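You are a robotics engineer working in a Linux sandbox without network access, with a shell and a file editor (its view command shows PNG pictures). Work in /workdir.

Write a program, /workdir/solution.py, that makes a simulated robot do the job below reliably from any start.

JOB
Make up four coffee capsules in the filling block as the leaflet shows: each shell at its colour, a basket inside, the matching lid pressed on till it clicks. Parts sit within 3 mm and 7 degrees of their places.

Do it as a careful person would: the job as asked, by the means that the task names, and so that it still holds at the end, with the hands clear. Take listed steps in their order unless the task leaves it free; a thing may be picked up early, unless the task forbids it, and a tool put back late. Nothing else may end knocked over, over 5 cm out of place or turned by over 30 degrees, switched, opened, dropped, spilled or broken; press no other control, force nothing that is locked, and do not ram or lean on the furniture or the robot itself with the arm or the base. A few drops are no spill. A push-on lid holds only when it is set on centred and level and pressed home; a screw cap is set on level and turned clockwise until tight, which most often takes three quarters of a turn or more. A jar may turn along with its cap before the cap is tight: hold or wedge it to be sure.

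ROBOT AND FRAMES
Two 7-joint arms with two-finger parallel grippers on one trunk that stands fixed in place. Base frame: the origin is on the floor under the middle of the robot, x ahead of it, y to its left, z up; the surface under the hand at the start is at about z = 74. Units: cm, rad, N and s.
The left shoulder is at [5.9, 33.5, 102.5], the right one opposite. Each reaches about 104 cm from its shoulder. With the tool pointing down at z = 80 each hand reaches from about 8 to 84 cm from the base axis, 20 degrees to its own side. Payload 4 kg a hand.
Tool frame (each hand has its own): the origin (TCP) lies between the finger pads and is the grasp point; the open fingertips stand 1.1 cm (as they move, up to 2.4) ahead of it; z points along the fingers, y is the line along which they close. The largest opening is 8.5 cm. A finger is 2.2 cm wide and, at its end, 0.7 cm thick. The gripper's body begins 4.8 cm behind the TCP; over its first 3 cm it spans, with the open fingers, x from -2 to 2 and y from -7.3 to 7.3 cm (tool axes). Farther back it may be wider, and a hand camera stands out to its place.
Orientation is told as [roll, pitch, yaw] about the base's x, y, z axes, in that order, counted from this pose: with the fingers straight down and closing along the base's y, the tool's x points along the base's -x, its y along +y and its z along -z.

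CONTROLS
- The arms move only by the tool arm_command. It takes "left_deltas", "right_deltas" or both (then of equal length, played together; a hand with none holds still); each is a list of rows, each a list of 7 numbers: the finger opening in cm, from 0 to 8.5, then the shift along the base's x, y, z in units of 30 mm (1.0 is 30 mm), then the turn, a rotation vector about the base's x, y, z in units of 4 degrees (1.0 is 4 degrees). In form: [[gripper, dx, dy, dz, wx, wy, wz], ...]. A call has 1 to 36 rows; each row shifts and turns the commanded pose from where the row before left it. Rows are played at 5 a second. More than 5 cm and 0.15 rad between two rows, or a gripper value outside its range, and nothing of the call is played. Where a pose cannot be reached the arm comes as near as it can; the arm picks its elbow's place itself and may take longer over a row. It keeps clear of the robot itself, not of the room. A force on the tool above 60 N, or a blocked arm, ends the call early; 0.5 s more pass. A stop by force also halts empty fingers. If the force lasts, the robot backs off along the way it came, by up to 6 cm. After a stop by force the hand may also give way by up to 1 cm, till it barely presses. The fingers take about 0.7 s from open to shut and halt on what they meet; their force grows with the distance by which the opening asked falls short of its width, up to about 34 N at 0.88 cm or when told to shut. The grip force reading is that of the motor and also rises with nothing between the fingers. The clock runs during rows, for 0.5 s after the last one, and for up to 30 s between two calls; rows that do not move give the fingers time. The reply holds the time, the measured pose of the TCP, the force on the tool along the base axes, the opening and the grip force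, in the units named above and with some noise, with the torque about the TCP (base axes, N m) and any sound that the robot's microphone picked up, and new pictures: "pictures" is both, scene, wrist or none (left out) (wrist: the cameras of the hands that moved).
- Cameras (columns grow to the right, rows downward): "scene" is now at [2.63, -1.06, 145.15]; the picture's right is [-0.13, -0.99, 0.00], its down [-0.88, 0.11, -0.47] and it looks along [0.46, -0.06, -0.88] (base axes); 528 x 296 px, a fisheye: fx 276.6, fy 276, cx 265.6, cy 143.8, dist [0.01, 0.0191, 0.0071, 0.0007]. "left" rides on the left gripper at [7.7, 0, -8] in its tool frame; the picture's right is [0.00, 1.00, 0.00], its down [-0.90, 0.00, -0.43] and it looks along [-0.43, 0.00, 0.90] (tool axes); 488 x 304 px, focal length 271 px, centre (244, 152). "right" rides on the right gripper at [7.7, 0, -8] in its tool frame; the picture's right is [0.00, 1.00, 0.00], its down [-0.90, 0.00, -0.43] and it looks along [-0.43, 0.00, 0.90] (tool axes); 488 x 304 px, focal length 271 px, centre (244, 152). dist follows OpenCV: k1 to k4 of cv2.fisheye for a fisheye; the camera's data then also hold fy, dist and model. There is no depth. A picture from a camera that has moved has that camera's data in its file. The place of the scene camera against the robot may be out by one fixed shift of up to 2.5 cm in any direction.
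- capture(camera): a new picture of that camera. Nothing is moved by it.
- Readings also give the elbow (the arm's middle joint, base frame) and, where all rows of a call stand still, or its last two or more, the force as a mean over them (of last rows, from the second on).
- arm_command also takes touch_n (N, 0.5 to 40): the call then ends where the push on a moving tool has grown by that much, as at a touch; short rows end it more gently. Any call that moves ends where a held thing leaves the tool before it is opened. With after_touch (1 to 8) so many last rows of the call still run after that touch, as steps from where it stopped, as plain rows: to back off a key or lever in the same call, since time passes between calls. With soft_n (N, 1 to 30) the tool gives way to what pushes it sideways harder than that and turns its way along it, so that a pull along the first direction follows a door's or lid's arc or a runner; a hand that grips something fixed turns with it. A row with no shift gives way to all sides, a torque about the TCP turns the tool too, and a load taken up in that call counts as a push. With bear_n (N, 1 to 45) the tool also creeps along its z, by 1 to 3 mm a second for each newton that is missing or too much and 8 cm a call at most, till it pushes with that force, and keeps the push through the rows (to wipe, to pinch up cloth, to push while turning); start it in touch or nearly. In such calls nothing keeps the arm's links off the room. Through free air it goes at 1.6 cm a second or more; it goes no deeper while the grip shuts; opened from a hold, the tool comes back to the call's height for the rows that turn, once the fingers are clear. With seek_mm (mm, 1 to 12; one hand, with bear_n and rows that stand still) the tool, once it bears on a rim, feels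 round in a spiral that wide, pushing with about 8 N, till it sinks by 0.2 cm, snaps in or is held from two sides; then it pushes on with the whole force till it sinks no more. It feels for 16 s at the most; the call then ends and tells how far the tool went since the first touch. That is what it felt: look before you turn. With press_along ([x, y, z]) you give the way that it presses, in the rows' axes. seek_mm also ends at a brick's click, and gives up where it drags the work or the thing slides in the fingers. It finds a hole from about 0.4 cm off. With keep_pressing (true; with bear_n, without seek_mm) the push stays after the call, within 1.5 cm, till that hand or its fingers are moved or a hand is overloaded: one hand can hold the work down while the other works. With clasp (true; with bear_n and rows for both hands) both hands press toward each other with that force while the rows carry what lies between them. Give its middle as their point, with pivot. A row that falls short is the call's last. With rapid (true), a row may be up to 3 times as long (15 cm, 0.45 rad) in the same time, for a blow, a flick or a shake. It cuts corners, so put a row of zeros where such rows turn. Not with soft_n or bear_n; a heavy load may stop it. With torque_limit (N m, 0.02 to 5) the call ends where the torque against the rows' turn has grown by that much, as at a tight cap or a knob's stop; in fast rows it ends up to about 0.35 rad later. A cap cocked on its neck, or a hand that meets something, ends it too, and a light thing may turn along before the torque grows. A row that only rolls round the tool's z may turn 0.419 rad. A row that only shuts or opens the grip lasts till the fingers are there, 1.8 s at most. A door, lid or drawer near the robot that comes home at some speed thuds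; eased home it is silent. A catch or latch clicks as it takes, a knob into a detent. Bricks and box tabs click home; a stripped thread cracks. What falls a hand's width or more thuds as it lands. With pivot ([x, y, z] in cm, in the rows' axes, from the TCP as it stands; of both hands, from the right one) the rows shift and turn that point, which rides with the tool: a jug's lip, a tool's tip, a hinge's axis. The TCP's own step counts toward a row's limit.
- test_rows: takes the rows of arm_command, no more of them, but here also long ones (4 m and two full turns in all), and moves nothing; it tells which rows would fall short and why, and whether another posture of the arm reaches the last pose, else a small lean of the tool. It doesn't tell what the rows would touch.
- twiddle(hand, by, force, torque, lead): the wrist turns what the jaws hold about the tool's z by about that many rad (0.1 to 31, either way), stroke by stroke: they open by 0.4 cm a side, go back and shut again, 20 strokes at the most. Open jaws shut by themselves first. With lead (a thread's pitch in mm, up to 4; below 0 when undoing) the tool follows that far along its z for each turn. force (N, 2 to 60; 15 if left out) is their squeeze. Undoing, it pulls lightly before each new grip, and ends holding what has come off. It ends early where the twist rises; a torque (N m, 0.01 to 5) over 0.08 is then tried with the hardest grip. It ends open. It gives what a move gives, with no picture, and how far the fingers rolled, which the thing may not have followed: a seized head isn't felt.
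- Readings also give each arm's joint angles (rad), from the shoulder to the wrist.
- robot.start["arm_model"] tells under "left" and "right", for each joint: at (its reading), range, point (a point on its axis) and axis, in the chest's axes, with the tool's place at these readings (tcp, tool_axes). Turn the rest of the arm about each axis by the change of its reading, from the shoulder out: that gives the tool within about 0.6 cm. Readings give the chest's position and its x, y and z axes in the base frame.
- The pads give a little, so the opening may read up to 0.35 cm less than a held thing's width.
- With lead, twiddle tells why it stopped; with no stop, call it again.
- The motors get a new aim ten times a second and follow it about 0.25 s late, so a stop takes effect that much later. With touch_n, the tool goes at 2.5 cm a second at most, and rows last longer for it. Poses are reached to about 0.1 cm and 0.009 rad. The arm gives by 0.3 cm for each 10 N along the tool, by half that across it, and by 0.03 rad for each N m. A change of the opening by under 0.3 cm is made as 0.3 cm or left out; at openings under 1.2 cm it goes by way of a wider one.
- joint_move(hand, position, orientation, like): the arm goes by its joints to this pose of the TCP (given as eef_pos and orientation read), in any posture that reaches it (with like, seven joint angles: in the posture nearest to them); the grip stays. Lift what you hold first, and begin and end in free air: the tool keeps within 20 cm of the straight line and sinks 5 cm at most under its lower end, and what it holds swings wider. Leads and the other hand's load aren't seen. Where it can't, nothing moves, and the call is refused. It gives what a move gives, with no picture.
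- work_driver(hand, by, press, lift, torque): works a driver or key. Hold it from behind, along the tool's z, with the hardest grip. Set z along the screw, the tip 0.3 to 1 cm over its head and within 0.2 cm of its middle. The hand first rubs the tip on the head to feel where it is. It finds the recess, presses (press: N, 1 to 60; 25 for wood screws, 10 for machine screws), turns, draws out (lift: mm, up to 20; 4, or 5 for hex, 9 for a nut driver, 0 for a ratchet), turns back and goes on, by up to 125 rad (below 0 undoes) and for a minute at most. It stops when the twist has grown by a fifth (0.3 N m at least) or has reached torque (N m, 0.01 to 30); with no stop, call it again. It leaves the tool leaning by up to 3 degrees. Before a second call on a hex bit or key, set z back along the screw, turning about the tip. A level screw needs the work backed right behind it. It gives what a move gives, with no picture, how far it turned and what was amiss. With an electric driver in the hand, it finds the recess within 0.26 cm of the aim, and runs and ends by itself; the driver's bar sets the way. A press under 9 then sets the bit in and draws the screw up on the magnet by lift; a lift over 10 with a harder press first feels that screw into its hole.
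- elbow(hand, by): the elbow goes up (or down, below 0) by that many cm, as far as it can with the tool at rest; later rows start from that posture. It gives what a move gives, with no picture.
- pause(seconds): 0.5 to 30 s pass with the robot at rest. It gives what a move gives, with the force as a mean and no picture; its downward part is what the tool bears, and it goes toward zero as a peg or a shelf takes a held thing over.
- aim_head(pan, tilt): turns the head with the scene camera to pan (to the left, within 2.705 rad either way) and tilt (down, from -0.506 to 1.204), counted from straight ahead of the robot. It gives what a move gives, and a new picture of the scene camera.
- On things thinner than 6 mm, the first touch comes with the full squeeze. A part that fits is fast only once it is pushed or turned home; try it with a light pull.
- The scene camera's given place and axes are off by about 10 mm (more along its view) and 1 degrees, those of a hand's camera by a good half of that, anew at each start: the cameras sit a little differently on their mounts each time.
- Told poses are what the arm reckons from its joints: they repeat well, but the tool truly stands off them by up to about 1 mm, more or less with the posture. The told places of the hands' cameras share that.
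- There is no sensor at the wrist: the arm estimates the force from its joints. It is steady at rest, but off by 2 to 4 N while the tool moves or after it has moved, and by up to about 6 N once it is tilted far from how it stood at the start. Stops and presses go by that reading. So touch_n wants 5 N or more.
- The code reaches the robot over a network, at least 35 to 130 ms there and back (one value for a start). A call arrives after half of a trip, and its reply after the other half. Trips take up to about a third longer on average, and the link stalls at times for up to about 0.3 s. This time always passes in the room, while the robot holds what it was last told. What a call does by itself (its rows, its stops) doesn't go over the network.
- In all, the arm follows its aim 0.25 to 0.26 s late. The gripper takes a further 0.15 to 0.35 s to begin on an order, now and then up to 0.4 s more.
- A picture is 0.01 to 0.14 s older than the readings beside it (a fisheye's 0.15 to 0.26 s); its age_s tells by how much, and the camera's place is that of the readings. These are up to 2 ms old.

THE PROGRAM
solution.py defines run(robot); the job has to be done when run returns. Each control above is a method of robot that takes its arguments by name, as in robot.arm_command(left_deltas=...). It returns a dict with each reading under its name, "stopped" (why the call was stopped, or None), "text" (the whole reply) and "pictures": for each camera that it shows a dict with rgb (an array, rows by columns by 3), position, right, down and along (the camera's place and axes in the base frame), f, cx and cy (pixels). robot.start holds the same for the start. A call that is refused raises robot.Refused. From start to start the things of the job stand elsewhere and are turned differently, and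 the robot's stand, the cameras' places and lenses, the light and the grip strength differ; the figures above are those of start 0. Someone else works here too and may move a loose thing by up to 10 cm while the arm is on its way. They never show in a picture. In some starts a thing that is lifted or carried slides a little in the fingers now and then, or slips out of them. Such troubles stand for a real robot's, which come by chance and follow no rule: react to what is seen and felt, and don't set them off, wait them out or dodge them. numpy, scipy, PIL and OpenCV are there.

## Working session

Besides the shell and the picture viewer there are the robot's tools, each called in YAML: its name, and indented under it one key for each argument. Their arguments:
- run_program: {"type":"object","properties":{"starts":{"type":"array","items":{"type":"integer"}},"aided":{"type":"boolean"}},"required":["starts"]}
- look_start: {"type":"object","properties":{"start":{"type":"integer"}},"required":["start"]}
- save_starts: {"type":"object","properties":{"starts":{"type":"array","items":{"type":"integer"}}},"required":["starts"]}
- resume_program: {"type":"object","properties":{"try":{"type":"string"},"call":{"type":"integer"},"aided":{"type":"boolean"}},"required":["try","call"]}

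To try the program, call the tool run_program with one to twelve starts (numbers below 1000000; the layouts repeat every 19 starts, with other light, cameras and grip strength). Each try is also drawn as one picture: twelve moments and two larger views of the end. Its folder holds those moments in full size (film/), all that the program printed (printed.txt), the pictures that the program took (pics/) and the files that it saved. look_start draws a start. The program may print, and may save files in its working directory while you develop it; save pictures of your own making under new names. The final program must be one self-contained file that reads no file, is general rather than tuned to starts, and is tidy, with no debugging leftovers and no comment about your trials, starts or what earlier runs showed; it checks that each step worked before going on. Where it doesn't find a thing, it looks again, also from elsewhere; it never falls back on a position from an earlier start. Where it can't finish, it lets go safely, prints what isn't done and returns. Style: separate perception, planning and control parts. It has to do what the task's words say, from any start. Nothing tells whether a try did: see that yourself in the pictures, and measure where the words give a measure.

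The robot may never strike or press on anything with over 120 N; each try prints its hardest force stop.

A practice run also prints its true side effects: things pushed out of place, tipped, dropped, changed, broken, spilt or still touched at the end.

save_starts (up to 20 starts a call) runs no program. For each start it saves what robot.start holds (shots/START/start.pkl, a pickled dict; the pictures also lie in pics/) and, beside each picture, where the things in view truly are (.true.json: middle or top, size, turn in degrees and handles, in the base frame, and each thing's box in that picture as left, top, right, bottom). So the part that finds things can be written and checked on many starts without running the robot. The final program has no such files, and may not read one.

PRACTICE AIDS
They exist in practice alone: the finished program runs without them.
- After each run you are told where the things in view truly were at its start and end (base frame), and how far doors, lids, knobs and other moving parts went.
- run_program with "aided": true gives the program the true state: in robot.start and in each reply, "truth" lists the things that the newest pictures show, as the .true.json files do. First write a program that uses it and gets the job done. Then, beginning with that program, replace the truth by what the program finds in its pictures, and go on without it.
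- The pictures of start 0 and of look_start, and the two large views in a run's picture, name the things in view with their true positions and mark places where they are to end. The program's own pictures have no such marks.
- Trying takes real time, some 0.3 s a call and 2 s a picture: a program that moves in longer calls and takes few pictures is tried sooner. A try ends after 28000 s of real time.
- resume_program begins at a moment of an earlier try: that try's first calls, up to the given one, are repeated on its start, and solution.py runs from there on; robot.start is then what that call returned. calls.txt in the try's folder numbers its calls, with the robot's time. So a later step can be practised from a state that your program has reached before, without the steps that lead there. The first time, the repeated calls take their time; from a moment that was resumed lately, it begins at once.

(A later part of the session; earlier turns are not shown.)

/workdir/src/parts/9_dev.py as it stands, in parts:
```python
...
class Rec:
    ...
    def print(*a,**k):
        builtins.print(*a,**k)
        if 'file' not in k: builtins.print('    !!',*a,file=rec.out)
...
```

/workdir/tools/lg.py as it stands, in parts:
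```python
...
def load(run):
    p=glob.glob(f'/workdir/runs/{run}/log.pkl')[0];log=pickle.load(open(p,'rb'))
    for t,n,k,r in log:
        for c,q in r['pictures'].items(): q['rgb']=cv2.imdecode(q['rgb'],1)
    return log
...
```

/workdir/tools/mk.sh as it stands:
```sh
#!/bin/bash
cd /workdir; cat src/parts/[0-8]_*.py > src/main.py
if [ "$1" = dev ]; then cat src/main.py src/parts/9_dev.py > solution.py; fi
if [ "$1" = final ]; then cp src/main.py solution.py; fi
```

```bash
cd /workdir && cat src/parts/4_job.py; cat src/parts/9_dev.py; cat tools/hook3.py
```

```text
# ======================================================================================
# The job
# ======================================================================================

ROUNDS, TRIES = 2, 10
PRESS_FORCES = (30.0, 40.0)
TRAVEL_Z = TABLE_Z + LOOK_HEIGHT


class GiveUp(Exception):
    """Trying the same again will not help."""


class Job:
    """Runs the steps of the leaflet with one hand at a time, while the other one waits aside."""

    def __init__(self, robot):
        self.hands = {side: Hand(robot, side) for side in OUTWARD}
        self.hand = self.hands["left"]
        self.scene = Scene(block=None)
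        self.strayed = None     # a part that was being handled, about where it was last
        self.done = set()       # of (kind, colour)

    @property
    def block(self):
        return self.scene.block

    @property
    def clicked(self):
        return any(hand.clicked for hand in self.hands.values())

    def run(self):
        self.prepare()
        for _, kind, colour in itertools.product(range(ROUNDS), KINDS, self.block.colours):
            earlier = {(other, colour) for other in KINDS[:KINDS.index(kind)]}
            if (kind, colour) not in self.done and earlier <= self.done:
                self.complete(kind, colour)

    def finish(self):
        self.let_go()
        with contextlib.suppress(Setback):
            self.park()
        missing = [f"{kind.name} of the {colour} capsule" for kind in KINDS for colour in COLOURS
                   if (kind, colour) not in self.done]
        print("not done: " + ", ".join(missing) if missing else "all four capsules are made up")

    # ---- getting about and looking round

    def travel(self, side, pose, opening=8.5):
        """Take an empty hand over everything on the table to a pose."""
        if side != self.hand.side:
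            self.park()
            self.hand = self.hands[side]
        if self.hand.twisted:
            self.hand.unfold()
        self.hand.rise(TRAVEL_Z)
        self.hand.opening = opening
        self.hand.go(pose)

    def park(self):
        self.travel(self.hand.side, parking_pose(self.hand.side))

    def look(self, sought=None):
        """Take a picture and note the parts in it, with any fallen ones like the sought one; gives both."""
        view = self.hand.look()
        seen = find_parts(view, self.scene, sought)
        self.scene.note(seen)
        return view, seen

    def all_lookouts(self):
        sides = sorted(OUTWARD, key=lambda side: side != self.hand.side)
        return [(side, pose) for side in sides for pose in lookouts(side)]

    def prepare(self):
        """Find the block, learn how each hand's camera sits, and look over the table."""
        for hand in self.hands.values():
            hand.unfold()
        self.hands["right"].go(parking_pose("right"))
        self.locate_block()
        for side in OUTWARD:
            self.calibrate_camera(side)
            for pose in lookouts(side)[1:3]:
                self.travel(side, pose)
                self.look()

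    def locate_block(self):
        for side, pose in 2 * self.all_lookouts():
            self.travel(side, pose)
            block = find_block(self.hand.look(), self.block and self.block.colours)
            if block:
                self.scene.block = block
                return
        raise GiveUp("the filling block was not found")

    def calibrate_camera(self, side):
        for _ in range(4):
            sightings = []
            for pose in calibration_poses(side, self.block):
                with contextlib.suppress(Setback):
                    self.travel(side, pose)
                view = self.hand.look()
                sightings.append((view.picture, sight_dots(view, self.block)))
            if sum(len(dots) >= 2 for _, dots in sightings) >= 4:
                mount, block, misfit = calibrate(sightings, self.block)
                if misfit < 0.6:
                    self.hand.mount, self.scene.block = mount, block
                    return
            self.locate_block()
        raise GiveUp(f"the {side} camera did not see the block's dots well enough")

    def choose_part(self, goal, views):
        """A part for this goal and a plan to pick it up. Goes on through the views while none is known."""
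        if self.strayed:
            strayed, self.strayed = self.strayed, None
            self.travel(self.hand.side, lookout_over(self.hand.side, strayed.middle))
            self.look(strayed)
        while True:
            for part in self.scene.candidates(goal):
                plan = plan_transfer(part, goal if part.upright else part, self.scene)
                if plan:
                    return part, plan
            if not views:
                raise GiveUp("it was not found within reach")
            self.travel(*views.pop(0))
            self.look(goal)

    # ---- one step of the leaflet

    def complete(self, kind, colour):
        """Bring one part into its place, beginning afresh after each setback."""
        views = 2 * self.all_lookouts()
        self.scene.shunned.clear()
        for hand in self.hands.values():
            hand.clicked = False
        for _ in range(TRIES):
            try:
                if self.attempt(kind, colour, views):
                    self.done.add((kind, colour))
                    return
            except (Setback, GiveUp) as trouble:
                print(f"{kind.name} of the {colour} capsule: {trouble}")
                self.shun_pose()
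                self.let_go()
                if isinstance(trouble, GiveUp):
                    return

    def shun_pose(self):
        """Have later plans keep away from the hand's present pose, so that they do not meet the same trouble."""
        self.scene.shunned.append((self.hand.side, self.hand.pose))

    def attempt(self, kind, colour, views):
        """Put a part in its place, or first work on one that has fallen over; gives whether it is in place."""
        goal = self.block.seated(kind, colour)
        part, plan = self.choose_part(goal, views)
        if not part.upright:
            self.stand_up(part, plan)
            return False
        view = self.look_at_pocket(plan)
        if not (self.clicked or in_place(view, goal)):
            if span(part.foot, goal.foot) < 2 * kind.radius:
                self.pick(part, plan)
                raise Setback("it sat askew")
            goal = self.exact_goal(view, kind, colour)
            self.pick(part, plan)
            self.put(goal, plan.place.yaw)
            view = self.look_at_pocket(plan)
        if kind is LID:
            self.press(self.confirm(view, goal), plan.place)
            view = self.look_at_pocket(plan)
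        self.confirm(view, goal)
        return True

    def look_at_pocket(self, plan):
        self.travel(plan.side, plan.place.at_height(TRAVEL_Z), 2 * LID.radius + 1.4)
        return self.look()[0]

    def confirm(self, view, goal):
        part = in_place(view, goal)
        self.strayed = None if part else goal
        if not part:
            raise Setback("it is not seen in its place")
        return part

    def exact_goal(self, view, kind, colour):
        """The part's place, centred on what is to take it as the picture shows that."""
        goal, earlier = self.block.seated(kind, colour), KINDS[KINDS.index(kind) - 1]
        taker = None if kind is SHELL else in_place(view, self.block.seated(earlier, colour))
        if taker:
            return goal.centred_on(taker.middle)
        offset = block_offset(view, self.block)
        if offset is None:
            self.locate_block()
            self.calibrate_camera(self.hand.side)
            raise Setback("the block was not where it was seen")
        if kind is SHELL:
            return goal.shifted(offset)
        self.done.discard((earlier, colour))
        raise GiveUp(f"the {earlier.name} is no longer in its place")

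    # ---- handling a part

    def pick(self, part, plan):
        """Close in on a part under the camera's eye and grip it."""
        self.travel(plan.side, plan.pick.at_height(TRAVEL_Z), approach_opening(part, plan.pick))
        hand, self.strayed = self.hand, part
        seen = [other for other in self.look()[1] if other.is_like(part) and other.axis @ part.axis > 0.9
                and np.linalg.norm(other.middle - part.middle) < 1.4]
        self.scene.forget(part)
        if not seen:
            raise Setback("it is no longer where it was seen")
        part = seen[0]
        grasp = refined_grasp(plan, part, self.scene)
        hand.opening = approach_opening(part, grasp)
        hand.go(grasp.at_height(TRAVEL_Z))
        hand.go(grasp.shifted((part.kind.grasp_depth + 0.8 + 2.0 * (not part.upright)) * UP))
        part = self.still_there(part)
        if hand.lower(grasp_pose(part, grasp.yaw, grasp.lean)) > 0.3:
            raise Setback("the fingers met something on the way down")
        hand.grip(self.still_there(part))

    def still_there(self, part):
        seen = measure_part(self.hand.look(), part)
        if seen.score < FAIR_FIT or span(seen.middle, part.middle) > 0.4:
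            raise Setback("it has moved")
        return seen

    def carry(self, end, yaw):
        """Lift the held part and take it to the air above a place."""
        hand, side, lean = self.hand, self.hand.side, self.hand.pose.lean
        part = hand.held
        places = [part.middle] + route(part.middle, end, self.block) + [end]
        turns = np.linspace(turn_at(side, part.middle, hand.yaw), turn_at(side, end, yaw), len(places))
        z = part.middle[2] + max(TABLE_Z + CARRY_HEIGHT - part.z_range[0], 0.0)
        try:
            for index, (place, turn) in enumerate(zip(places, turns)):
                pose = hand.pose_holding(np.append(place[:2], z), yaw_at(side, place, turn), lean)
                if index in (0, len(places) - 1) or in_reach(side, pose):
                    hand.go(pose)
        finally:
            self.strayed = part.centred_on(hand.position)

    def put(self, goal, yaw):
        """Carry the held part to its place in the block, set it in and let go."""
        hand, kind = self.hand, goal.kind
        self.carry(goal.middle, yaw)
        hover = goal.middle + (kind.mouth - kind.seat + 0.6) * UP
        for _ in range(3):
            view = self.line_up(hover, yaw)
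            if not block_in_place(view, self.block, hand.held):
                raise Setback("the block is no longer where it was seen")
            if hand.lower(hand.pose_holding(goal.middle, yaw)) < 0.35:
                hand.release()
                return
            hand.go(hand.pose_holding(hover, yaw))
        raise Setback("it does not go in")

    def line_up(self, middle, yaw):
        """Bring the held part upright to a place by sight, as it may have slid; gives the last picture."""
        hand = self.hand
        for _ in range(5):
            view = hand.look()
            hand.check_load()
            seen = measure_held(view, hand.held, hand.axes[:, 1])
            if seen.score < FAIR_FIT:
                raise Setback("it does not sit straight in the fingers")
            hand.note_load(seen)
            if span(seen.middle, middle) < 0.07 and abs(seen.middle[2] - middle[2]) < 0.3 and seen.tilt < 0.03:
                break
            hand.go(hand.pose_holding(middle, yaw))
        return view

    def press(self, lid, pose):
        """Press a lid that lies on its capsule till it has clicked; one that will not is taken off again."""
        hand, touch = self.hand, pressing_pose(lid, pose.yaw, pose.lean)
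        hand.set_opening(0.0)
        hand.go(touch.shifted(1.0 * UP))
        hand.move(touch.shifted(-0.1 * UP), FINE_STEP)
        for force in PRESS_FORCES:
            hand.press_down(force)
            if self.clicked:
                return
        self.pick(lid, Plan(hand.side, pose, pose))
        raise Setback("it did not click")

    def stand_up(self, part, plan):
        """Swing a fallen part toward upright; where it lies badly for that, move it to a better spot first."""
        righting = plan_righting(part, self.scene)
        self.pick(part, righting or plan)
        if righting:
            self.put_down(part.middle, self.hand.yaw, righting.place.lean)
        else:
            self.set_aside()

    def set_aside(self):
        hand = self.hand
        spot = free_spot(hand.side, hand.position, self.scene)
        lean = None if hand.held.upright else hand.pose.lean
        self.put_down(spot, resting_yaw(hand.side, spot, hand.held, hand.yaw), lean)

    def put_down(self, spot, yaw, lean):
        """Carry the held part to a spot, turn the hand to this lean and set the part on the table."""
        hand = self.hand
        self.carry(spot, yaw)
        hand.go(hand.pose_holding(hand.held.middle, yaw, lean))
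        resting = hand.held.resting_on(TABLE_Z)
        if hand.lower(hand.pose.shifted(resting.foot - hand.held.foot - 0.2 * UP)) > 1.2:
            raise Setback("it did not come down on the table")
        hand.release()
        self.scene.note([resting])

    def let_go(self):
        """Put down whatever is held: on a free spot, or failing that straight below."""
        hand = self.hand
        for _ in range(3):
            try:
                if hand.load:
                    self.set_aside()
            except Setback:
                self.shun_pose()
                hand.unfold()
        if hand.load:
            hand.lower(hand.pose.shifted((TABLE_Z - hand.held.z_range[0]) * UP))
            hand.release()


def run(robot):
    job = Job(robot)
    try:
        job.run()
    except (Setback, GiveUp) as trouble:
        print(f"stopped: {trouble}")
    finally:
        job.finish()


# ---------------- development tail ----------------
import pickle, sys, time as _time, traceback
class Rec:
    def __init__(s,robot): s.r=robot;s.start=robot.start;s.Refused=robot.Refused;s.log=[];s.job=None;s.out=open('trace.txt','w');s.truth=[];s.keep('start',{},robot.start)
    def keep(s,name,kw,rep):
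        f=sys._getframe(2);st=[];what=''
        while f:
            n=f.f_code.co_name
            if n=='complete':what=f.f_locals['colour']+' '+f.f_locals['kind'].name
            if 'self' in f.f_locals and n not in('play','move','run','complete','attempt','f','call'):st.append(n)
            f=f.f_back
        tag=(what+' '+'/'.join(st[::-1][-3:])).strip()
        r=dict(rep);r['pictures']={c:{**p,'rgb':cv2.imencode('.png',p['rgb'])[1]} for c,p in rep.get('pictures',{}).items()}
        if s.job: r['dev']=dict(mounts={k:h.mount for k,h in s.job.hands.items()},block=s.job.block and (s.job.block.middle,s.job.block.heading,s.job.block.colours))
        if rep.get('truth'): s.truth=rep['truth']
        s.log.append((tag,name,kw,r))
        side='left' if 'left_deltas' in kw or kw.get('hand')=='left' else 'right'
        if name!='start':
            notes=[l[:90] for l in rep['text'].split('\n') if l.startswith('heard') or 'reach' in l]
            print(len(s.log)-1,rep['time'],tag,side[0],rep[side+'_eef_pos'],rep[side+'_orientation'],'F',rep[side+'_contact_force'],'gap',rep[side+'_finger_gap'],rep[side+'_gripper_force'],(rep['stopped'] or '')[:70],notes or '',file=s.out,flush=True)
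    def __getattr__(s,name):
        def f(**kw):
            rep=getattr(s.r,name)(**kw);s.keep(name,kw,rep);return rep
        return f
_run,_Job,_measure,_held,_find,_cal,_lower=run,Job,measure_part,measure_held,find_parts,calibrate,Hand.lower
def run(robot):
    global Job,measure_part,measure_held,find_parts,calibrate,print
    rec=Rec(robot);KN={'shell':SHELL,'lid':LID,'basket':BASKET};np.set_printoptions(precision=2,suppress=True,linewidth=200)
    import builtins
    def print(*a,**k):
        builtins.print(*a,**k)
        if 'file' not in k: builtins.print('    !!',*a,file=rec.out)
    def Job(r):
        rec.job=_Job(r)
        if 'HOOK' in globals(): HOOK(rec.job)
        return rec.job
    def tell(who,guess,p,k):
        t=[t for t in rec.truth if t['name'].endswith(guess.kind.name) and np.linalg.norm(t['centre']-guess.middle)<1.5]
        print('    M',who,guess.kind.name,'score %.2f'%p.score,'moved',p.middle-guess.middle,'tilt %.1f'%np.degrees(p.tilt),*(['err',p.middle-t[0]['centre'],t[0]['tilt']] if t else []),file=rec.out)
        rec.log[-1][3].setdefault('meas',[]).append((who,guess.kind.name,guess.colour,guess.foot,guess.sunk,k,guess.axis));return p
    def measure_part(view,guess,**k):
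        p=_measure(view,guess,**k);who=sys._getframe(1).f_code.co_name
        return p if who in('<genexpr>','<listcomp>','find_parts') else tell(who,guess,p,k)
    def measure_held(view,guess,a): return tell('held',guess,_held(view,guess,a),{})
    def show(c,P):
        print('    '+c,[f'{p.colour[:2]}.{p.kind.name[0]} {p.middle.round(1)} {p.score:.2f}'+('' if p.upright else f' t{np.degrees(p.tilt):.0f} h{np.degrees(p.heading):.0f}') for p in P],file=rec.out);return P
    def find_parts(*a): return show('P',_find(*a))
    def lower(self,pose):
        left=_lower(self,pose);print('    L %.2f'%left,self.load and self.load.kind.name,file=rec.out);return left
    Hand.lower=lower
    def calibrate(s,b):
        m,b,e=_cal(s,b);print('    C',[len(d) for _,d in s],m[:3],m[3:]*100,b.centre,np.degrees(b.heading).round(1),round(e,2),file=rec.out);return m,b,e
    t0=_time.process_time()
    try: _run(rec)
    finally:
        print('calls',len(rec.log),'sim',rec.log[-1][3]['time'],'cpu',round(_time.process_time()-t0));pickle.dump(rec.log,open('log.pkl','wb'));rec.out.close()
def HOOK(job):
    put=job.put;st={'rng':None,'n':{}}
    def dropping_put(goal,yaw):
        if st['rng'] is None: st['rng']=np.random.RandomState(int(job.block.middle[0]*1000+job.hand.mount[0]*1e4)%100000)
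        rng=st['rng'];col=min(COLOURS,key=lambda c:span(job.block.pocket(c),goal.foot));key=(goal.kind.name,col)
        n=st['n'][key]=st['n'].get(key,0)+1
        if n<=DROPS[goal.kind.name].get(col,0):
            hand=job.hand;d=rng.uniform(*DROP_D[goal.kind.name]);u=direction(job.block.heading+np.pi/2*rng.choice([-1,1])+rng.uniform(-.3,.3))
            at=goal.middle+d*u
            job.carry(goal.middle,yaw);hand.move(hand.pose.shifted((at-hand.held.middle)*[1,1,0]),1.3)
            part=hand.held;hand.load=None;hand.set_opening(hand.opening+1.5);job.strayed=part.centred_on(hand.position)
            hand.look()
            T=[t for t in hand.reply.get('truth',[]) if t['name'].endswith(goal.kind.name) and (goal.kind is BASKET or t['name'].startswith(goal.colour))]
            T=[t for t in T if goal.kind is not BASKET or t['tilt']>3 or span(np.array(t['centre']),at)<5]
            for t in T[:1]:
                c=np.array(t['centre'])-goal.middle
                print('D',goal.kind.name[0],'%.1f>'%d,'%.1f %.1f %.1f t'%(c@job.block.along,c@job.block.across,c[2]),t['tilt'])
            raise Setback('drop')
        return put(goal,yaw)
    job.put=dropping_put
    import builtins
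    op=builtins.print
    def quiet(*a,**k):
        if 'file' in k or not any(w in str(a[0]) for w in (': drop','askew')): op(*a,**k)
    builtins.print=quiet
```

```bash
cd /workdir && cp solution.py tools/last_hooked.py && tools/mk.sh final && python3 -m py_compile solution.py && awk 'length>120{print FILENAME": "FNR": "length}' solution.py; tail -5 tools/last_hooked.py
```

```text
solution.py: 442: 122
    def quiet(*a,**k):
        if 'file' in k or not any(w in str(a[0]) for w in (': drop','askew')): op(*a,**k)
    builtins.print=quiet
A=dict.fromkeys(COLOURS,2);DROPS={'shell':{'red':3},'basket':{'yellow':3,'green':3},'lid':A};DROP_D={'shell':(.6,2.2),'basket':(.8,3.2),'lid':(.5,2.)}
TRIES=8;ROUNDS=1
```

run_program:
  starts: [200,201,202]

```text
start 200: the program ran to its end; ended at 560 s after 362 calls; force stops 0; side effects: none; picture: runs/026_start200/film.png
truly, at the start (base frame, cm): filling block middle [51.0, 4.5, 75.7], turned -90.0 degrees; red capsule shell middle [63.6, 24.2, 75.8], turned -172.0 degrees; filled coffee basket middle [61.9, 5.1, 76.2], turned -1.0 degrees; yellow capsule shell middle [55.0, 28.7, 75.8], turned 6.0 degrees; filled coffee basket middle [61.4, 11.7, 76.2], turned -4.0 degrees; green capsule shell middle [65.2, 36.8, 75.8], turned 132.0 degrees; filled coffee basket middle [65.3, -5.1, 76.2], turned 98.0 degrees; blue capsule shell middle [38.0, 28.8, 75.8], turned -89.0 degrees; filled coffee basket middle [66.3, -16.1, 76.2], turned -134.0 degrees; red capsule lid middle [42.7, -28.1, 75.0], turned 145.0 degrees; yellow capsule lid middle [66.5, -37.1, 75.0], turned 45.0 degrees; green capsule lid middle [39.1, -14.9, 75.0], turned -94.0 degrees; blue capsule lid middle [52.0, -20.2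, 75.0], turned -165.0 degrees
truly, at the end (base frame, cm): filling block middle [51.0, 4.5, 75.7], turned -90.0 degrees; red capsule shell middle [51.3, 15.8, 77.4], turned -165.0 degrees; yellow capsule shell middle [51.3, 8.3, 77.4], turned 18.0 degrees; green capsule shell middle [51.3, 0.9, 77.4], turned 135.0 degrees; filled coffee basket middle [51.3, 0.9, 78.0], turned 110.0 degrees; blue capsule shell middle [51.2, -6.7, 77.4], turned -73.0 degrees; filled coffee basket middle [51.2, -6.7, 78.0], turned -120.0 degrees; red capsule lid middle [51.3, 15.8, 79.8], turned -170.0 degrees; yellow capsule lid middle [51.3, 8.3, 79.6], turned 88.0 degrees; green capsule lid middle [51.3, 0.9, 79.6], turned -86.0 degrees; blue capsule lid middle [51.2, -6.7, 79.6], turned -149.0 degrees
lid of the yellow capsule: the lid is not between the fingers
all four capsules are made up

start 201: the program ran to its end; ended at 710 s after 436 calls; force stops 0; side effects: none; picture: runs/026_start201/film.png
truly, at the start (base frame, cm): filling block middle [49.5, 7.8, 75.7], turned -93.0 degrees; red capsule shell middle [45.7, 30.0, 75.8], turned 36.0 degrees; filled coffee basket middle [69.1, 25.3, 76.2], turned 11.0 degrees; yellow capsule shell middle [29.8, 15.1, 75.8], turned -158.0 degrees; filled coffee basket middle [66.7, 18.2, 76.2], turned -27.0 degrees; green capsule shell middle [62.0, 32.5, 75.8], turned -161.0 degrees; filled coffee basket middle [60.3, 17.7, 76.2], turned 81.0 degrees; blue capsule shell middle [56.5, 48.8, 75.8], turned -47.0 degrees; filled coffee basket middle [65.7, 6.1, 76.2], turned 37.0 degrees; red capsule lid middle [31.2, -21.8, 75.0], turned 154.0 degrees; yellow capsule lid middle [62.9, -25.8, 75.0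], turned 123.0 degrees; green capsule lid middle [26.0, -2.0, 75.0], turned -97.0 degrees; blue capsule lid middle [63.1, -14.4, 75.0], turned -104.0 degrees; leaflet middle [84.6, 10.9, 87.3], turned -94.0 degrees
truly, at the end (base frame, cm): filling block middle [49.5, 7.8, 75.7], turned -93.0 degrees; red capsule shell middle [50.5, 19.1, 77.4], turned 42.0 degrees; filled coffee basket middle [49.2, -3.5, 78.0], turned -23.0 degrees; yellow capsule shell middle [50.0, 11.6, 77.4], turned -118.0 degrees; green capsule shell middle [49.7, 4.0, 77.4], turned -160.0 degrees; blue capsule shell middle [49.2, -3.4, 77.4], turned -121.0 degrees; red capsule lid middle [50.5, 19.1, 79.6], turned 179.0 degrees; yellow capsule lid middle [50.0, 11.6, 79.6], turned 174.0 degrees; green capsule lid middle [49.7, 4.0, 79.6], turned -64.0 degrees; blue capsule lid middle [49.2, -3.4, 79.6], turned -94.0 degrees
shell of the blue capsule: the shell is not between the fingers
shell of the blue capsule: it has moved
all four capsules are made up

start 202: the program ran to its end; ended at 548 s after 352 calls; force stops 0; side effects: none; picture: runs/026_start202/film.png
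truly, at the start (base frame, cm): filling block middle [53.4, 0.3, 75.7], turned -95.0 degrees; red capsule shell middle [57.5, 23.3, 75.8], turned -120.0 degrees; filled coffee basket middle [66.5, 12.2, 76.2], turned 103.0 degrees; yellow capsule shell middle [45.6, 27.1, 75.8], turned 93.0 degrees; filled coffee basket middle [74.6, 15.7, 76.2], turned 162.0 degrees; green capsule shell middle [65.7, 30.0, 75.8], turned 110.0 degrees; filled coffee basket middle [68.0, 6.0, 76.2], turned -86.0 degrees; blue capsule shell middle [45.8, 39.0, 75.8], turned 9.0 degrees; filled coffee basket middle [74.6, -5.5, 76.2], turned 17.0 degrees; red capsule lid middle [43.2, -27.6, 75.0], turned 19.0 degrees; yellow capsule lid middle [62.6, -34.7, 75.0], turned -132.0 degrees; green capsule lid middle [38.6, -17.4, 75.0], turned 97.0 degrees; blue capsule lid middle [72.2, -21.7, 75.0], turned 92.0 degrees
truly, at the end (base frame, cm): filling block middle [53.4, 0.3, 75.7], turned -95.0 degrees; yellow capsule shell middle [54.0, 4.1, 77.4], turned 102.0 degrees; filled coffee basket middle [52.8, -10.9, 78.0], turned 133.0 degrees; green capsule shell middle [53.3, -3.4, 77.4], turned 114.0 degrees; filled coffee basket middle [54.0, 4.1, 78.0], turned -93.0 degrees; blue capsule shell middle [52.8, -10.9, 77.4], turned 4.0 degrees; filled coffee basket middle [53.3, -3.4, 78.0], turned 25.0 degrees; red capsule lid middle [54.6, 11.5, 79.6], turned 58.0 degrees; yellow capsule lid middle [54.0, 4.1, 79.6], turned -98.0 degrees; green capsule lid middle [53.3, -3.4, 79.6], turned 103.0 degrees; blue capsule lid middle [52.8, -10.9, 79.6], turned 108.0 degrees
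all four capsules are made up
```

```bash
cd /workdir && ls runs/026_start200 | head; grep -n -i -E "snap|click|heard|bear" runs/026_start200/calls.txt | cut -c1-220 | head -20; head -5 runs/026_start200/calls.txt | cut -c1-200
```

```text
calls.txt
film
film.png
pics
printed.txt
solution.py
1 1.3 s arm_command
2 4.2 s joint_move
3 5.0 s arm_command
4 6.4 s joint_move
5 8.6 s arm_command
```

View /workdir/runs/026_start200/film.png

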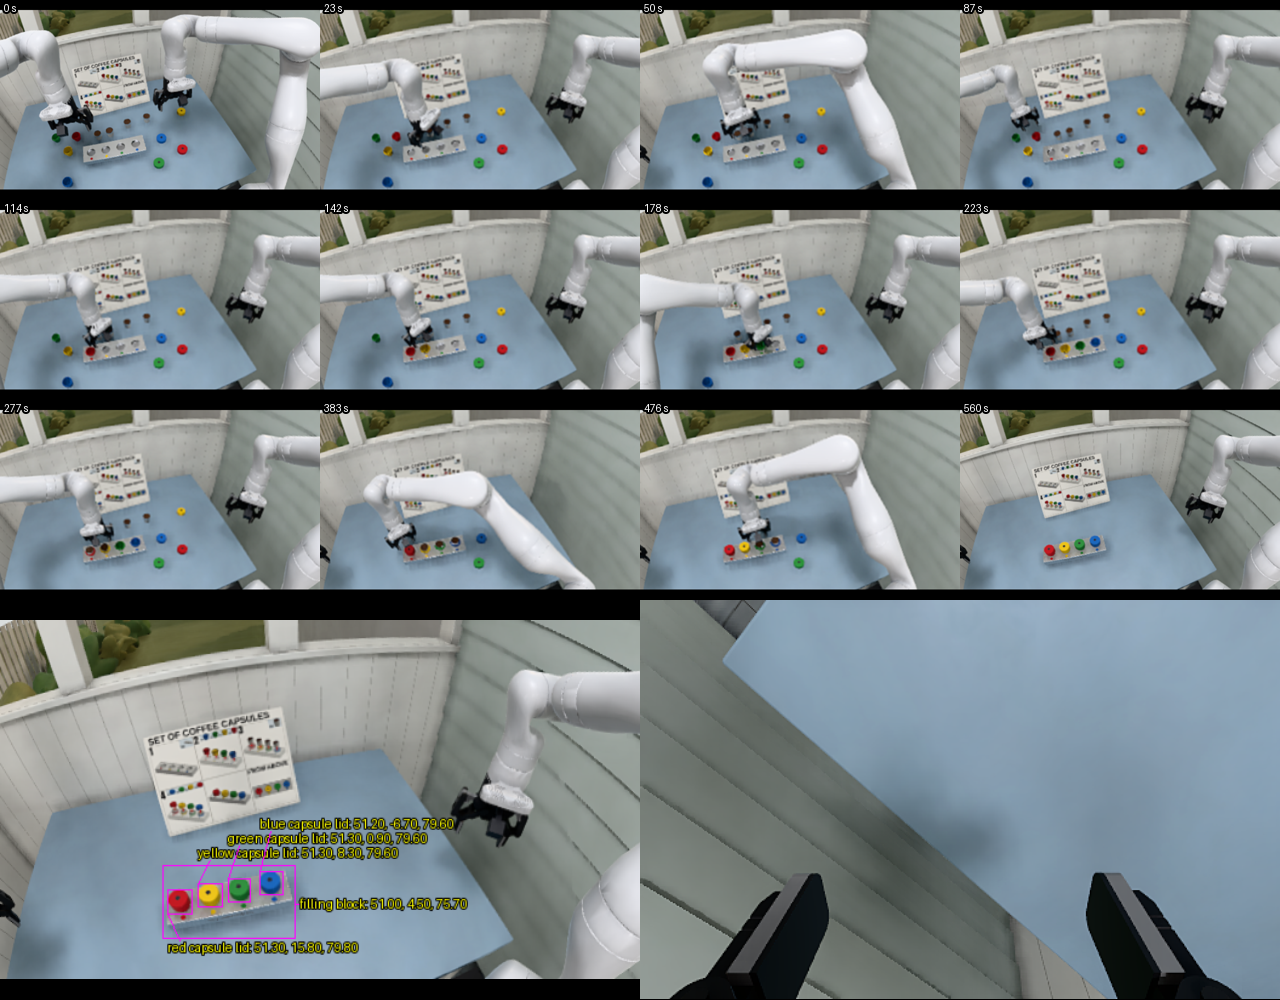

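```bash
cd /workdir && ls runs | wc -l; for r in runs/022_start101 runs/022_start102; do grep -E "press" $r/trace.txt | cut -c1-210 | head -14; done; cat tools/shot.py | head -40
```

```text
72
276 454.3 red lid press/set_opening r [57.85, 1.72, 85.98] [0.002, -0.003, 0.105] F [-1.7, 0.3, -0.5] gap 0.0 29.1  
277 455.1 red lid press/go r [57.79, 1.68, 84.13] [-0.007, -0.004, 0.096] F [-1.0, 0.3, 0.6] gap 0.0 29.3  
278 456.5 red lid press r [57.87, 1.6, 83.05] [0.002, 0.005, 0.096] F [-0.2, -0.4, 1.9] gap 0.0 25.5  
279 458.7 red lid press/press_down r [58.0, 1.77, 82.85] [0.007, -0.003, 0.096] F [-5.9, -3.4, 30.6] gap 0.0 26.0  ['heard: snap']
305 498.8 yellow lid press/set_opening r [57.31, 9.27, 85.97] [0.0, 0.0, 0.194] F [-0.7, 0.1, 0.8] gap 0.0 29.0  
306 499.6 yellow lid press/go r [57.38, 9.31, 84.11] [0.0, 0.0, 0.192] F [-1.9, 0.8, 0.3] gap 0.0 28.6  
307 501.0 yellow lid press r [57.38, 9.33, 83.06] [0.0, 0.0, 0.192] F [-1.6, 0.3, 3.2] gap 0.0 25.4  
308 503.2 yellow lid press/press_down r [57.44, 9.35, 82.97] [0.004, -0.005, 0.194] F [-7.4, -6.9, 30.1] gap 0.0 25.6  
335 546.2 green lid press/set_opening l [56.71, 16.72, 86.01] [0.003, 0.0, 0.182] F [0.6, -0.6, -0.4] gap 0.0 28.9  
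336 547.0 green lid press/go l [56.8, 16.77, 84.04] [0.003, 0.0, 0.182] F [-0.5, -0.9, -0.9] gap 0.0 28.7  
337 548.4 green lid press l [56.9, 16.81, 83.02] [-0.005, 0.002, 0.181] F [-0.5, -0.4, 3.3] gap 0.0 26.4  
338 550.5 green lid press/press_down l [56.94, 16.76, 82.82] [-0.004, -0.002, 0.181] F [-8.0, 4.0, 29.8] gap 0.0 25.6  ['heard: snap']
367 594.5 blue lid press/set_opening l [55.9, 23.83, 85.95] [-0.002, -0.201, 0.82] F [-0.2, -0.9, -0.3] gap 0.0 22.5  
368 595.3 blue lid press/go l [56.72, 24.73, 84.2] [-0.002, -0.201, 0.82] F [0.3, -1.3, 1.1] gap 0.0 22.4  
252 423.3 red lid press/set_opening r [54.95, 10.71, 85.95] [0.0, -0.004, 0.128] F [-2.3, -1.7, 1.5] gap 0.0 29.3  
253 424.1 red lid press/go r [55.02, 10.62, 84.09] [0.002, 0.005, 0.136] F [-1.9, -0.2, 1.7] gap 0.0 29.9  
254 425.5 red lid press r [55.0, 10.67, 83.1] [0.002, 0.004, 0.135] F [-1.6, -0.2, 4.5] gap 0.0 27.1  
255 427.8 red lid press/press_down r [55.13, 10.79, 82.88] [0.003, -0.007, 0.132] F [-5.0, -5.8, 30.3] gap 0.0 27.2  ['heard: snap']
284 473.6 yellow lid press/set_opening r [54.92, 3.24, 85.95] [-0.007, -0.002, 0.045] F [-0.5, -0.1, 0.3] gap 0.0 29.8  
285 474.4 yellow lid press/go r [55.01, 3.08, 84.0] [0.003, 0.007, 0.037] F [0.1, 0.5, 1.8] gap 0.0 29.5  
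286 475.8 yellow lid press r [55.0, 3.21, 83.09] [0.003, -0.004, 0.045] F [-0.1, 1.0, 4.5] gap 0.0 26.2  
287 478.1 yellow lid press/press_down r [55.09, 3.31, 82.89] [0.005, -0.009, 0.046] F [-6.2, -5.4, 31.2] gap 0.0 26.4  ['heard: snap']
313 518.2 green lid press/set_opening r [54.91, -4.32, 86.01] [-0.005, -0.004, 0.038] F [-1.1, -0.4, -0.4] gap 0.0 29.8  
314 519.0 green lid press/go r [54.92, -4.23, 84.04] [0.004, 0.004, 0.04] F [-0.7, -1.0, 0.7] gap 0.0 29.4  
315 520.4 green lid press r [54.92, -4.21, 83.1] [0.005, 0.004, 0.038] F [-1.7, -2.4, 5.6] gap 0.0 26.9  
316 522.6 green lid press/press_down r [55.01, -4.19, 82.9] [-0.003, -0.005, 0.038] F [-7.8, -8.1, 31.5] gap 0.0 26.7  ['heard: snap']
342 558.5 blue lid press/set_opening r [54.95, -11.8, 85.94] [0.002, 0.002, -0.084] F [-2.1, -1.2, -0.6] gap 0.0 27.7  
343 559.4 blue lid press/go r [54.83, -11.96, 84.04] [0.002, 0.002, -0.084] F [-1.7, -0.2, 0.1] gap 0.0 27.9  
"""shot.py RUN call [call...] : draw the measured parts on logged pictures"""
import sys;sys.path[:0]=['tools','src']
from pv import *
def view_at(L,i):
    t,n,k,r=L[i];side=list(r['pictures'])[-1];return View(r,side,r['dev']['mounts'][side]),r
def meas(r): return [(w,Part(KN[kn],c,f,ax,s),k) for w,kn,c,f,s,k,ax in r.get('meas',[])]
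if __name__=='__main__':
    ims=[]
    for a in sys.argv[1:]:
        if not a.isdigit(): L=load(a);continue
        v,r=view_at(L,int(a));P=[measure_part(v,g) for w,g,k in meas(r)]
        ims.append(draw(v,P)[100:,200:780])
    sheet(ims,'a',2)
```

```bash
cd /workdir && cat > /tmp/lidz.py <<'E'
import pickle,glob,numpy as np
for r in sorted(glob.glob('runs/0[12]*_start*')):
    try: L=pickle.load(open(r+'/log.pkl','rb'))
    except Exception as e: continue
    out=[]
    for i,(tag,name,kw,rep) in enumerate(L):
        if 'bear_n' in kw:
            side='left' if 'left_deltas' in kw else 'right'
            col=tag.split()[0]
            # truth before and after
            def z(rng):
                for j in rng:
                    T=[t for t in (L[j][3].get('truth') or []) if t['name']==col+' capsule lid']
                    if T and L[j][3].get('pictures'): return '%.2f/%.0f'%(T[0]['centre'][2],T[0]['tilt'])
                return '-'
            out.append('%s %s>%s z%.2f %s'%(col[0],z(range(i,max(i-8,0),-1)),z(range(i+1,min(i+8,len(L)))),rep[side+'_eef_pos'][2],'S' if 'snap' in rep['text'] else 'NO'))
    if any('->-' not in o for o in out): print(r[5:],out)
E
python3 /tmp/lidz.py | tail -40
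```

```text
010_start15 ['r 79.60/1>79.60/0 z82.88 S', 'y 79.60/1>79.60/0 z82.91 S', 'g 79.60/0>79.60/0 z82.89 S', 'b 79.80/8>79.80/0 z83.16 NO']
010_start8 ['r 79.60/1>79.60/0 z82.89 S', 'y 79.60/1>79.60/0 z82.89 S', 'g 79.90/5>79.80/0 z83.27 NO', 'b 79.60/1>79.60/0 z82.88 S']
013_start1 ['r 79.80/0>79.60/0 z82.81 S', 'y 79.80/0>79.60/0 z82.92 S', 'g 79.80/0>79.60/0 z82.81 S', 'b 79.80/0>- z82.86 S']
014_start19 ['r 79.80/0>79.60/0 z82.94 S', 'y 79.80/0>79.60/0 z82.98 S', 'g 79.80/0>79.60/0 z82.91 S', 'b 79.80/0>- z82.91 S']
014_start22 ['r 79.80/0>79.60/0 z83.10 S', 'y 79.80/0>79.60/0 z82.90 S', 'g 79.80/0>79.80/0 z83.00 NO', 'g 79.80/0>79.80/0 z82.99 NO', 'b 79.80/0>- z82.91 S']
014_start27 ['r 79.80/0>79.60/0 z82.88 S', 'y 79.80/0>79.60/0 z82.90 S', 'g 79.80/0>79.80/0 z83.02 NO', 'g 79.80/0>79.80/0 z83.00 NO', 'b 79.80/0>- z82.91 S']
014_start30 ['r 79.80/0>79.60/0 z82.91 S', 'y 79.80/0>79.80/0 z83.02 NO', 'y 79.80/0>79.80/0 z83.00 NO', 'g 79.80/0>79.60/0 z82.90 S', 'b 79.80/0>- z82.90 S']
014_start34 ['r 79.80/0>79.60/0 z82.88 S', 'y 79.80/0>79.60/0 z82.91 S', 'g 79.80/0>79.80/0 z83.04 NO', 'g 79.80/0>79.80/0 z83.02 NO', 'b 79.80/0>79.80/0 z83.01 NO', 'b 79.80/0>79.80/0 z83.00 NO']
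014_start35 ['r 79.80/0>79.60/0 z82.91 S', 'y 79.80/0>79.60/0 z82.99 S', 'g 79.80/0>79.60/0 z82.93 S', 'b 79.80/0>- z82.87 S']
014_start47 ['r 79.80/0>79.80/0 z83.01 NO', 'r 79.80/0>79.80/0 z83.00 NO', 'y 79.80/0>79.60/0 z82.88 S', 'g 79.80/0>- z82.89 S']
016_start6 ['r 79.80/0>79.60/0 z82.88 S', 'y 79.80/0>79.60/0 z82.88 S', 'g 79.80/0>79.80/0 z83.00 NO', 'b 79.80/0>79.60/0 z83.08 S']
017_start0 ['r 79.80/0>79.60/0 z82.91 S', 'y 79.80/0>79.80/0 z83.04 NO', 'g 79.80/0>79.60/0 z82.89 S', 'b 79.80/0>79.80/0 z83.04 NO']
017_start22 ['r 79.80/0>79.60/0 z83.06 S', 'y 79.80/0>79.60/0 z82.90 S', 'g 79.80/0>79.60/0 z82.90 S', 'b 79.80/0>79.60/0 z82.89 S']
017_start27 ['r 79.80/0>79.60/0 z82.88 S', 'y 79.80/0>79.60/0 z82.89 S', 'g 79.80/0>79.60/0 z82.89 S', 'b 79.80/0>79.60/0 z82.88 S']
017_start30 ['r 79.80/0>79.60/0 z82.91 S', 'y 79.80/0>79.60/0 z82.89 S', 'g 79.80/0>79.60/0 z82.88 S', 'b 79.80/0>79.60/0 z82.91 S']
017_start34 ['r 79.80/0>79.60/0 z82.89 S', 'y 79.80/0>79.60/0 z82.89 S', 'g 79.80/0>79.60/0 z82.90 S', 'b 79.80/0>79.60/0 z82.90 S']
017_start47 ['r 79.80/0>79.60/0 z82.90 S', 'y 79.80/0>79.80/0 z83.03 NO', 'g 79.80/0>79.80/0 z83.03 NO', 'b 79.80/0>79.60/0 z82.89 S']
018_start0 ['r 79.80/0>79.60/0 z82.82 S', 'y 79.80/0>79.60/0 z82.93 S', 'g 79.80/0>79.60/0 z82.91 S']
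018_start22 ['r ->- z82.89 S', 'y ->- z82.88 S', 'g 79.80/0>79.80/0 z83.01 NO']
019_start0 ['r 79.80/0>79.60/0 z82.84 S', 'y 79.80/0>79.60/0 z82.91 S', 'g 79.80/0>79.60/0 z82.92 S', 'b 79.80/0>79.60/0 z82.91 S']
019_start22 ['r 79.80/0>79.60/0 z83.10 S', 'g 79.80/0>79.60/0 z82.90 S', 'b 79.80/0>79.80/0 z83.02 NO']
021_start12 ['r 79.80/0>79.60/0 z83.00 S', 'y 79.80/0>79.80/0 z83.01 NO', 'g 79.80/0>79.60/0 z82.90 S', 'b 79.80/0>79.60/0 z82.89 S']
021_start22 ['r 79.80/0>79.60/0 z83.12 S', 'y 79.80/0>79.60/0 z82.90 S', 'g 79.80/0>79.80/0 z83.03 NO', 'b 79.80/0>79.60/0 z82.89 S']
021_start3 ['r 79.80/0>79.80/0 z83.15 NO', 'y 79.80/0>79.60/0 z82.89 S', 'g 79.80/0>79.80/0 z82.99 NO', 'b 79.80/0>79.60/0 z82.89 S']
023_start104 ['r 79.80/0>79.60/0 z82.97 S', 'y 79.80/0>79.60/0 z82.95 S', 'g 79.80/0>79.60/0 z82.97 S', 'b 79.80/0>79.80/0 z83.09 NO']
023_start7 ['r 79.80/0>79.60/0 z82.99 S', 'y 79.80/0>79.80/0 z83.09 NO', 'g 79.80/0>79.60/0 z82.95 S', 'b 79.80/0>79.80/0 z83.06 NO']
024_start0 ['r 79.80/0>79.60/0 z82.83 S', 'y 79.80/0>79.60/0 z82.81 S', 'g 79.80/0>79.60/0 z82.89 S', 'b 79.80/0>79.60/0 z82.91 S']
024_start1 ['r 79.80/0>79.80/0 z82.92 NO', 'y 79.80/0>79.60/0 z82.81 S', 'g 79.80/0>79.60/0 z82.84 S', 'b 79.80/0>79.60/0 z82.85 S']
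024_start2 ['r 79.80/0>79.80/0 z82.93 NO', 'y 79.80/0>79.80/0 z83.01 NO', 'g 79.80/0>79.60/0 z82.82 S', 'b 79.80/0>79.60/0 z82.92 S']
024_start4 ['y 79.80/0>79.60/0 z82.95 S', 'g 79.80/0>79.60/0 z82.92 S', 'b 79.80/0>79.60/0 z82.90 S']
```

```bash
cd /workdir && sed -n '/^29[5-9] /,/^311 /p' runs/022_start101/trace.txt | cut -c1-230 | grep -v "    P"; echo; grep -h "heard" runs/021_start3/trace.txt runs/023_start7/trace.txt | cut -c1-230
```

```text
295 485.0 yellow lid put/carry/go r [49.5, 8.85, 83.94] [-0.002, 0.003, 0.269] F [-1.7, 0.7, 0.2] gap 5.08 36.2  
296 486.8 yellow lid put/carry/go r [57.15, 9.35, 83.86] [-0.001, 0.0, 0.194] F [-1.2, -0.2, -0.2] gap 5.08 35.7  
297 487.6 yellow lid put/line_up/look r [57.18, 9.37, 83.91] [-0.001, 0.0, 0.194] F [-1.2, -0.3, 0.7] gap 5.08 35.8  
    M held lid score 0.99 moved [-0.   -0.07 -0.  ] tilt 0.2
298 488.5 yellow lid put/line_up/go r [57.16, 9.36, 83.27] [0.0, 0.009, 0.194] F [-2.4, -0.3, 1.1] gap 5.08 36.0  
299 489.3 yellow lid put/line_up/look r [57.17, 9.35, 83.28] [0.0, 0.009, 0.194] F [-2.2, -0.5, 0.9] gap 5.08 36.0  
    M held lid score 0.99 moved [0.   0.01 0.03] tilt 0.4
    M in_place shell score 0.40 moved [-0.12 -0.03 -0.02] tilt 0.0
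    M in_place basket score 0.00 moved [-0.71  0.45  0.  ] tilt 0.0
    M in_place lid score 0.99 moved [-0.15 -0.03  0.01] tilt 0.0
300 491.7 yellow lid put/lower/lower r [57.29, 9.43, 81.16] [0.0, 0.0, 0.192] F [-1.6, 0.0, 3.7] gap 5.08 35.9  
    L 0.09 lid
301 493.3 yellow lid put/release/set_opening r [57.2, 9.4, 80.97] [0.0, 0.0, 0.192] F [-1.9, 0.5, 0.4] gap 6.08 0.1  ['heard: snap']
302 494.3 yellow lid travel/rise/go r [57.16, 9.46, 86.09] [0.0, 0.0, 0.194] F [-0.5, 0.4, 0.5] gap 6.08 0.1  
303 495.6 yellow lid look_at_pocket/travel/go r [57.31, 9.27, 85.97] [0.0, 0.0, 0.194] F [-1.0, 0.1, 0.6] gap 6.48 0.1  
304 496.4 yellow lid look_at_pocket/look/look r [57.31, 9.27, 85.97] [0.0, 0.0, 0.194] F [-0.7, 0.2, 0.6] gap 6.48 0.1  
    M in_place lid score 0.91 moved [ 0.11 -0.    0.02] tilt 0.0
305 498.8 yellow lid press/set_opening r [57.31, 9.27, 85.97] [0.0, 0.0, 0.194] F [-0.7, 0.1, 0.8] gap 0.0 29.0  
306 499.6 yellow lid press/go r [57.38, 9.31, 84.11] [0.0, 0.0, 0.192] F [-1.9, 0.8, 0.3] gap 0.0 28.6  
307 501.0 yellow lid press r [57.38, 9.33, 83.06] [0.0, 0.0, 0.192] F [-1.6, 0.3, 3.2] gap 0.0 25.4  
308 503.2 yellow lid press/press_down r [57.44, 9.35, 82.97] [0.004, -0.005, 0.194] F [-7.4, -6.9, 30.1] gap 0.0 25.6  
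309 504.2 yellow lid travel/rise/go r [57.32, 9.41, 83.8] [-0.005, 0.0, 0.194] F [-2.6, 0.5, -0.1] gap 0.0 29.4  
310 505.0 yellow lid travel/rise/go r [57.48, 9.22, 85.98] [0.002, -0.002, 0.194] F [-1.6, -0.4, -0.2] gap 0.0 28.9  
311 506.2 yellow lid look_at_pocket/travel/go r [57.22, 9.32, 86.04] [0.001, -0.002, 0.197] F [-1.3, 0.8, 0.1] gap 6.52 0.0  

424 759.8 red lid put/release/set_opening r [57.13, 19.84, 81.27] [-0.002, -0.197, -0.093] F [0.1, 0.8, -2.1] gap 6.16 0.2  ['heard: snap']
462 819.2 yellow lid press/press_down r [57.18, 12.42, 82.89] [0.002, -0.009, 0.326] F [-6.6, -7.1, 29.7] gap 0.0 29.9  ['heard: snap']
519 925.3 green lid put/release/set_opening r [57.05, 4.73, 81.15] [0.0, 0.005, 0.142] F [0.6, -0.1, -0.3] gap 6.08 0.0  ['heard: snap']
555 975.1 blue lid press/press_down r [56.83, -2.7, 82.89] [0.0, -0.004, 0.046] F [-6.3, -6.9, 29.4] gap 0.0 29.8  ['heard: snap']
82 145.8 travel/go l [35.18, 32.17, 99.99] [-0.003, -0.002, 0.248] F [1.9, -1.6, 0.4] gap 8.51 0.0  ['heard: thud']
343 594.1 red lid press/press_down r [55.13, 10.81, 82.99] [0.009, -0.007, 0.127] F [-6.0, -6.3, 29.9] gap 0.0 30.4  ['heard: snap']
366 631.0 yellow lid put/release/set_opening r [54.92, 3.11, 81.21] [0.0, 0.0, 0.141] F [-0.4, -0.6, 0.4] gap 6.14 0.0  ['heard: snap']
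404 686.0 green lid press/press_down r [55.2, -4.25, 82.95] [0.011, -0.01, 0.035] F [-4.6, -4.6, 29.5] gap 0.0 31.1  ['heard: snap']
426 716.6 blue lid put/release/set_opening r [54.9, -11.85, 81.19] [-0.005, 0.003, -0.078] F [-1.3, -0.4, 0.5] gap 6.14 0.1  ['heard: snap']
```

```bash
cd /workdir && cat runs/0[12]*/trace.txt | grep "heard" | sed -E 's/^[0-9]+ [0-9.]+ (red|yellow|green|blue)? ?//; s/ [lr] \[.*heard/ heard/' | sort | uniq -c | sort -rn | head -30; for r in runs/02[1-4]*; do echo -n "$(basename $r):$(grep -c 'heard: snap' $r/trace.txt) "; done; echo; grep -n "lid" runs/010_start15/trace.txt | grep -E "lower|release|press" | head -8 | cut -c1-200
```

```text
     86 lid press/press_down heard: snap']
     35 lid put/release/set_opening heard: snap']
     25 lid press_home/press_down heard: snap']
      2 travel/go heard: thud']
      1 shell choose_part/travel/go heard: thud']
      1 lid press right [59.48 -7.19 82.89] err [0.08 0.11 0.14] F [-6.9, -3.9, 30.3] gap 0.0 32.1  ['heard: snap'] (array([-0.12, -0.01,  3.29]), 0) [0.112, 0.995, -0.737, 1.215, 0.661, 1.161, 2.274]
      1 lid press right [57.68  0.09 82.91] err [ 0.08 -0.01  0.16] F [-7.9, -6.9, 29.9] gap 0.0 31.8  ['heard: snap'] (array([0.08, 0.01, 3.31]), 1) [0.255, 1.04, -0.752, 1.112, 0.684, 1.22, 2.175]
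      1 lid press right [55.66  7.32 82.88] err [0.16 0.12 0.13] F [-6.2, -5.7, 30.9] gap 0.0 32.2  ['heard: snap'] (array([-0.04, -0.02,  3.28]), 1) [0.393, 1.096, -0.775, 0.983, 0.703, 1.279, 2.093]
      1 lid press right [53.19  3.28 82.89] err [ 0.09 -0.02  0.14] F [-7.2, -6.8, 31.2] gap 0.0 18.7  ['heard: snap'] (array([-0.01,  0.02,  3.29]), 1) [0.319, 0.998, -0.74, 1.21, 0.668, 1.166, 2.065]
      1 lid press right [52.98 10.63 82.89] err [-0.12 -0.07  0.14] F [-9.1, -7.5, 30.2] gap 0.0 17.8  ['heard: snap'] (array([-0.12,  0.07,  3.29]), 1) [0.471, 1.098, -0.752, 0.963, 0.684, 1.29, 2.046]
      1 lid press right [ 53.68 -11.87  82.88] err [0.18 0.03 0.13] F [-5.1, -4.0, 31.2] gap 0.0 17.6  ['heard: snap'] (array([0.08, 0.07, 3.28]), 1) [-0.003, 0.869, -0.757, 1.524, 0.674, 1.018, 2.192]
      1 lid off right [52.89 -4.29 84.57] err [-0.31 -0.19 -1.78] F [-1.8, 0.2, 0.7] gap 0.0 21.5  ['heard: snap'] (array([-0.51, -0.01,  4.77]), 0) [0.155, 0.913, -0.771, 1.36, 0.641, 1.147, 2.142]
      1 lid off right [ 61.28 -14.76  84.53] err [-0.22  0.04 -1.82] F [-1.5, 0.0, 0.2] gap 0.0 32.8  ['heard: snap'] (array([-0.02,  0.26,  4.73]), 0) [-0.024, 0.956, -0.73, 1.229, 0.62, 1.189, 2.426]
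021_start12:4 021_start22:4 021_start3:4 022_start101:4 022_start102:4 022_start103:4 022_start104:3 022_start105:4 022_start106:4 022_start107:4 022_start108:4 022_start109:4 022_start110:4 023_start104:4 023_start7:4 024_start0:4 024_start1:4 024_start2:4 024_start4:3 
99:101 192.6 red lid press right [55.66  7.32 82.88] err [0.16 0.12 0.13] F [-6.2, -5.7, 30.9] gap 0.0 32.2  ['heard: snap'] (array([-0.04, -0.02,  3.28]), 1) [0.393, 1.096, -0.775, 0.983, 0.703, 1.27
114:116 219.9 yellow lid press right [57.68  0.09 82.91] err [ 0.08 -0.01  0.16] F [-7.9, -6.9, 29.9] gap 0.0 31.8  ['heard: snap'] (array([0.08, 0.01, 3.31]), 1) [0.255, 1.04, -0.752, 1.112, 0.684, 1
129:131 245.0 green lid press right [59.48 -7.19 82.89] err [0.08 0.11 0.14] F [-6.9, -3.9, 30.3] gap 0.0 32.1  ['heard: snap'] (array([-0.12, -0.01,  3.29]), 0) [0.112, 0.995, -0.737, 1.215, 0.661, 1
144:146 268.7 blue lid press right [ 61.5  -14.93  83.16] err [ 0.2  -0.13  0.41] F [-5.4, -5.4, 29.2] gap 0.0 32.1  [] (array([-0.  ,  0.13,  3.36]), 8) [-0.028, 0.962, -0.717, 1.267, 0.644, 1.127, 2
```

```bash
cd /workdir && ls start0 start0/pics; cat start0/pics/000_scene.true.json 2>/dev/null | head -c 1500; ls shots | head -30
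```

```text
start0:
pics

start0/pics:
000_left.json
000_left.png
000_right.json
000_right.png
000_scene.json
000_scene.png
0
1
10
11
12
13
14
15
16
17
18
2
3
4
5
6
7
8
9
```

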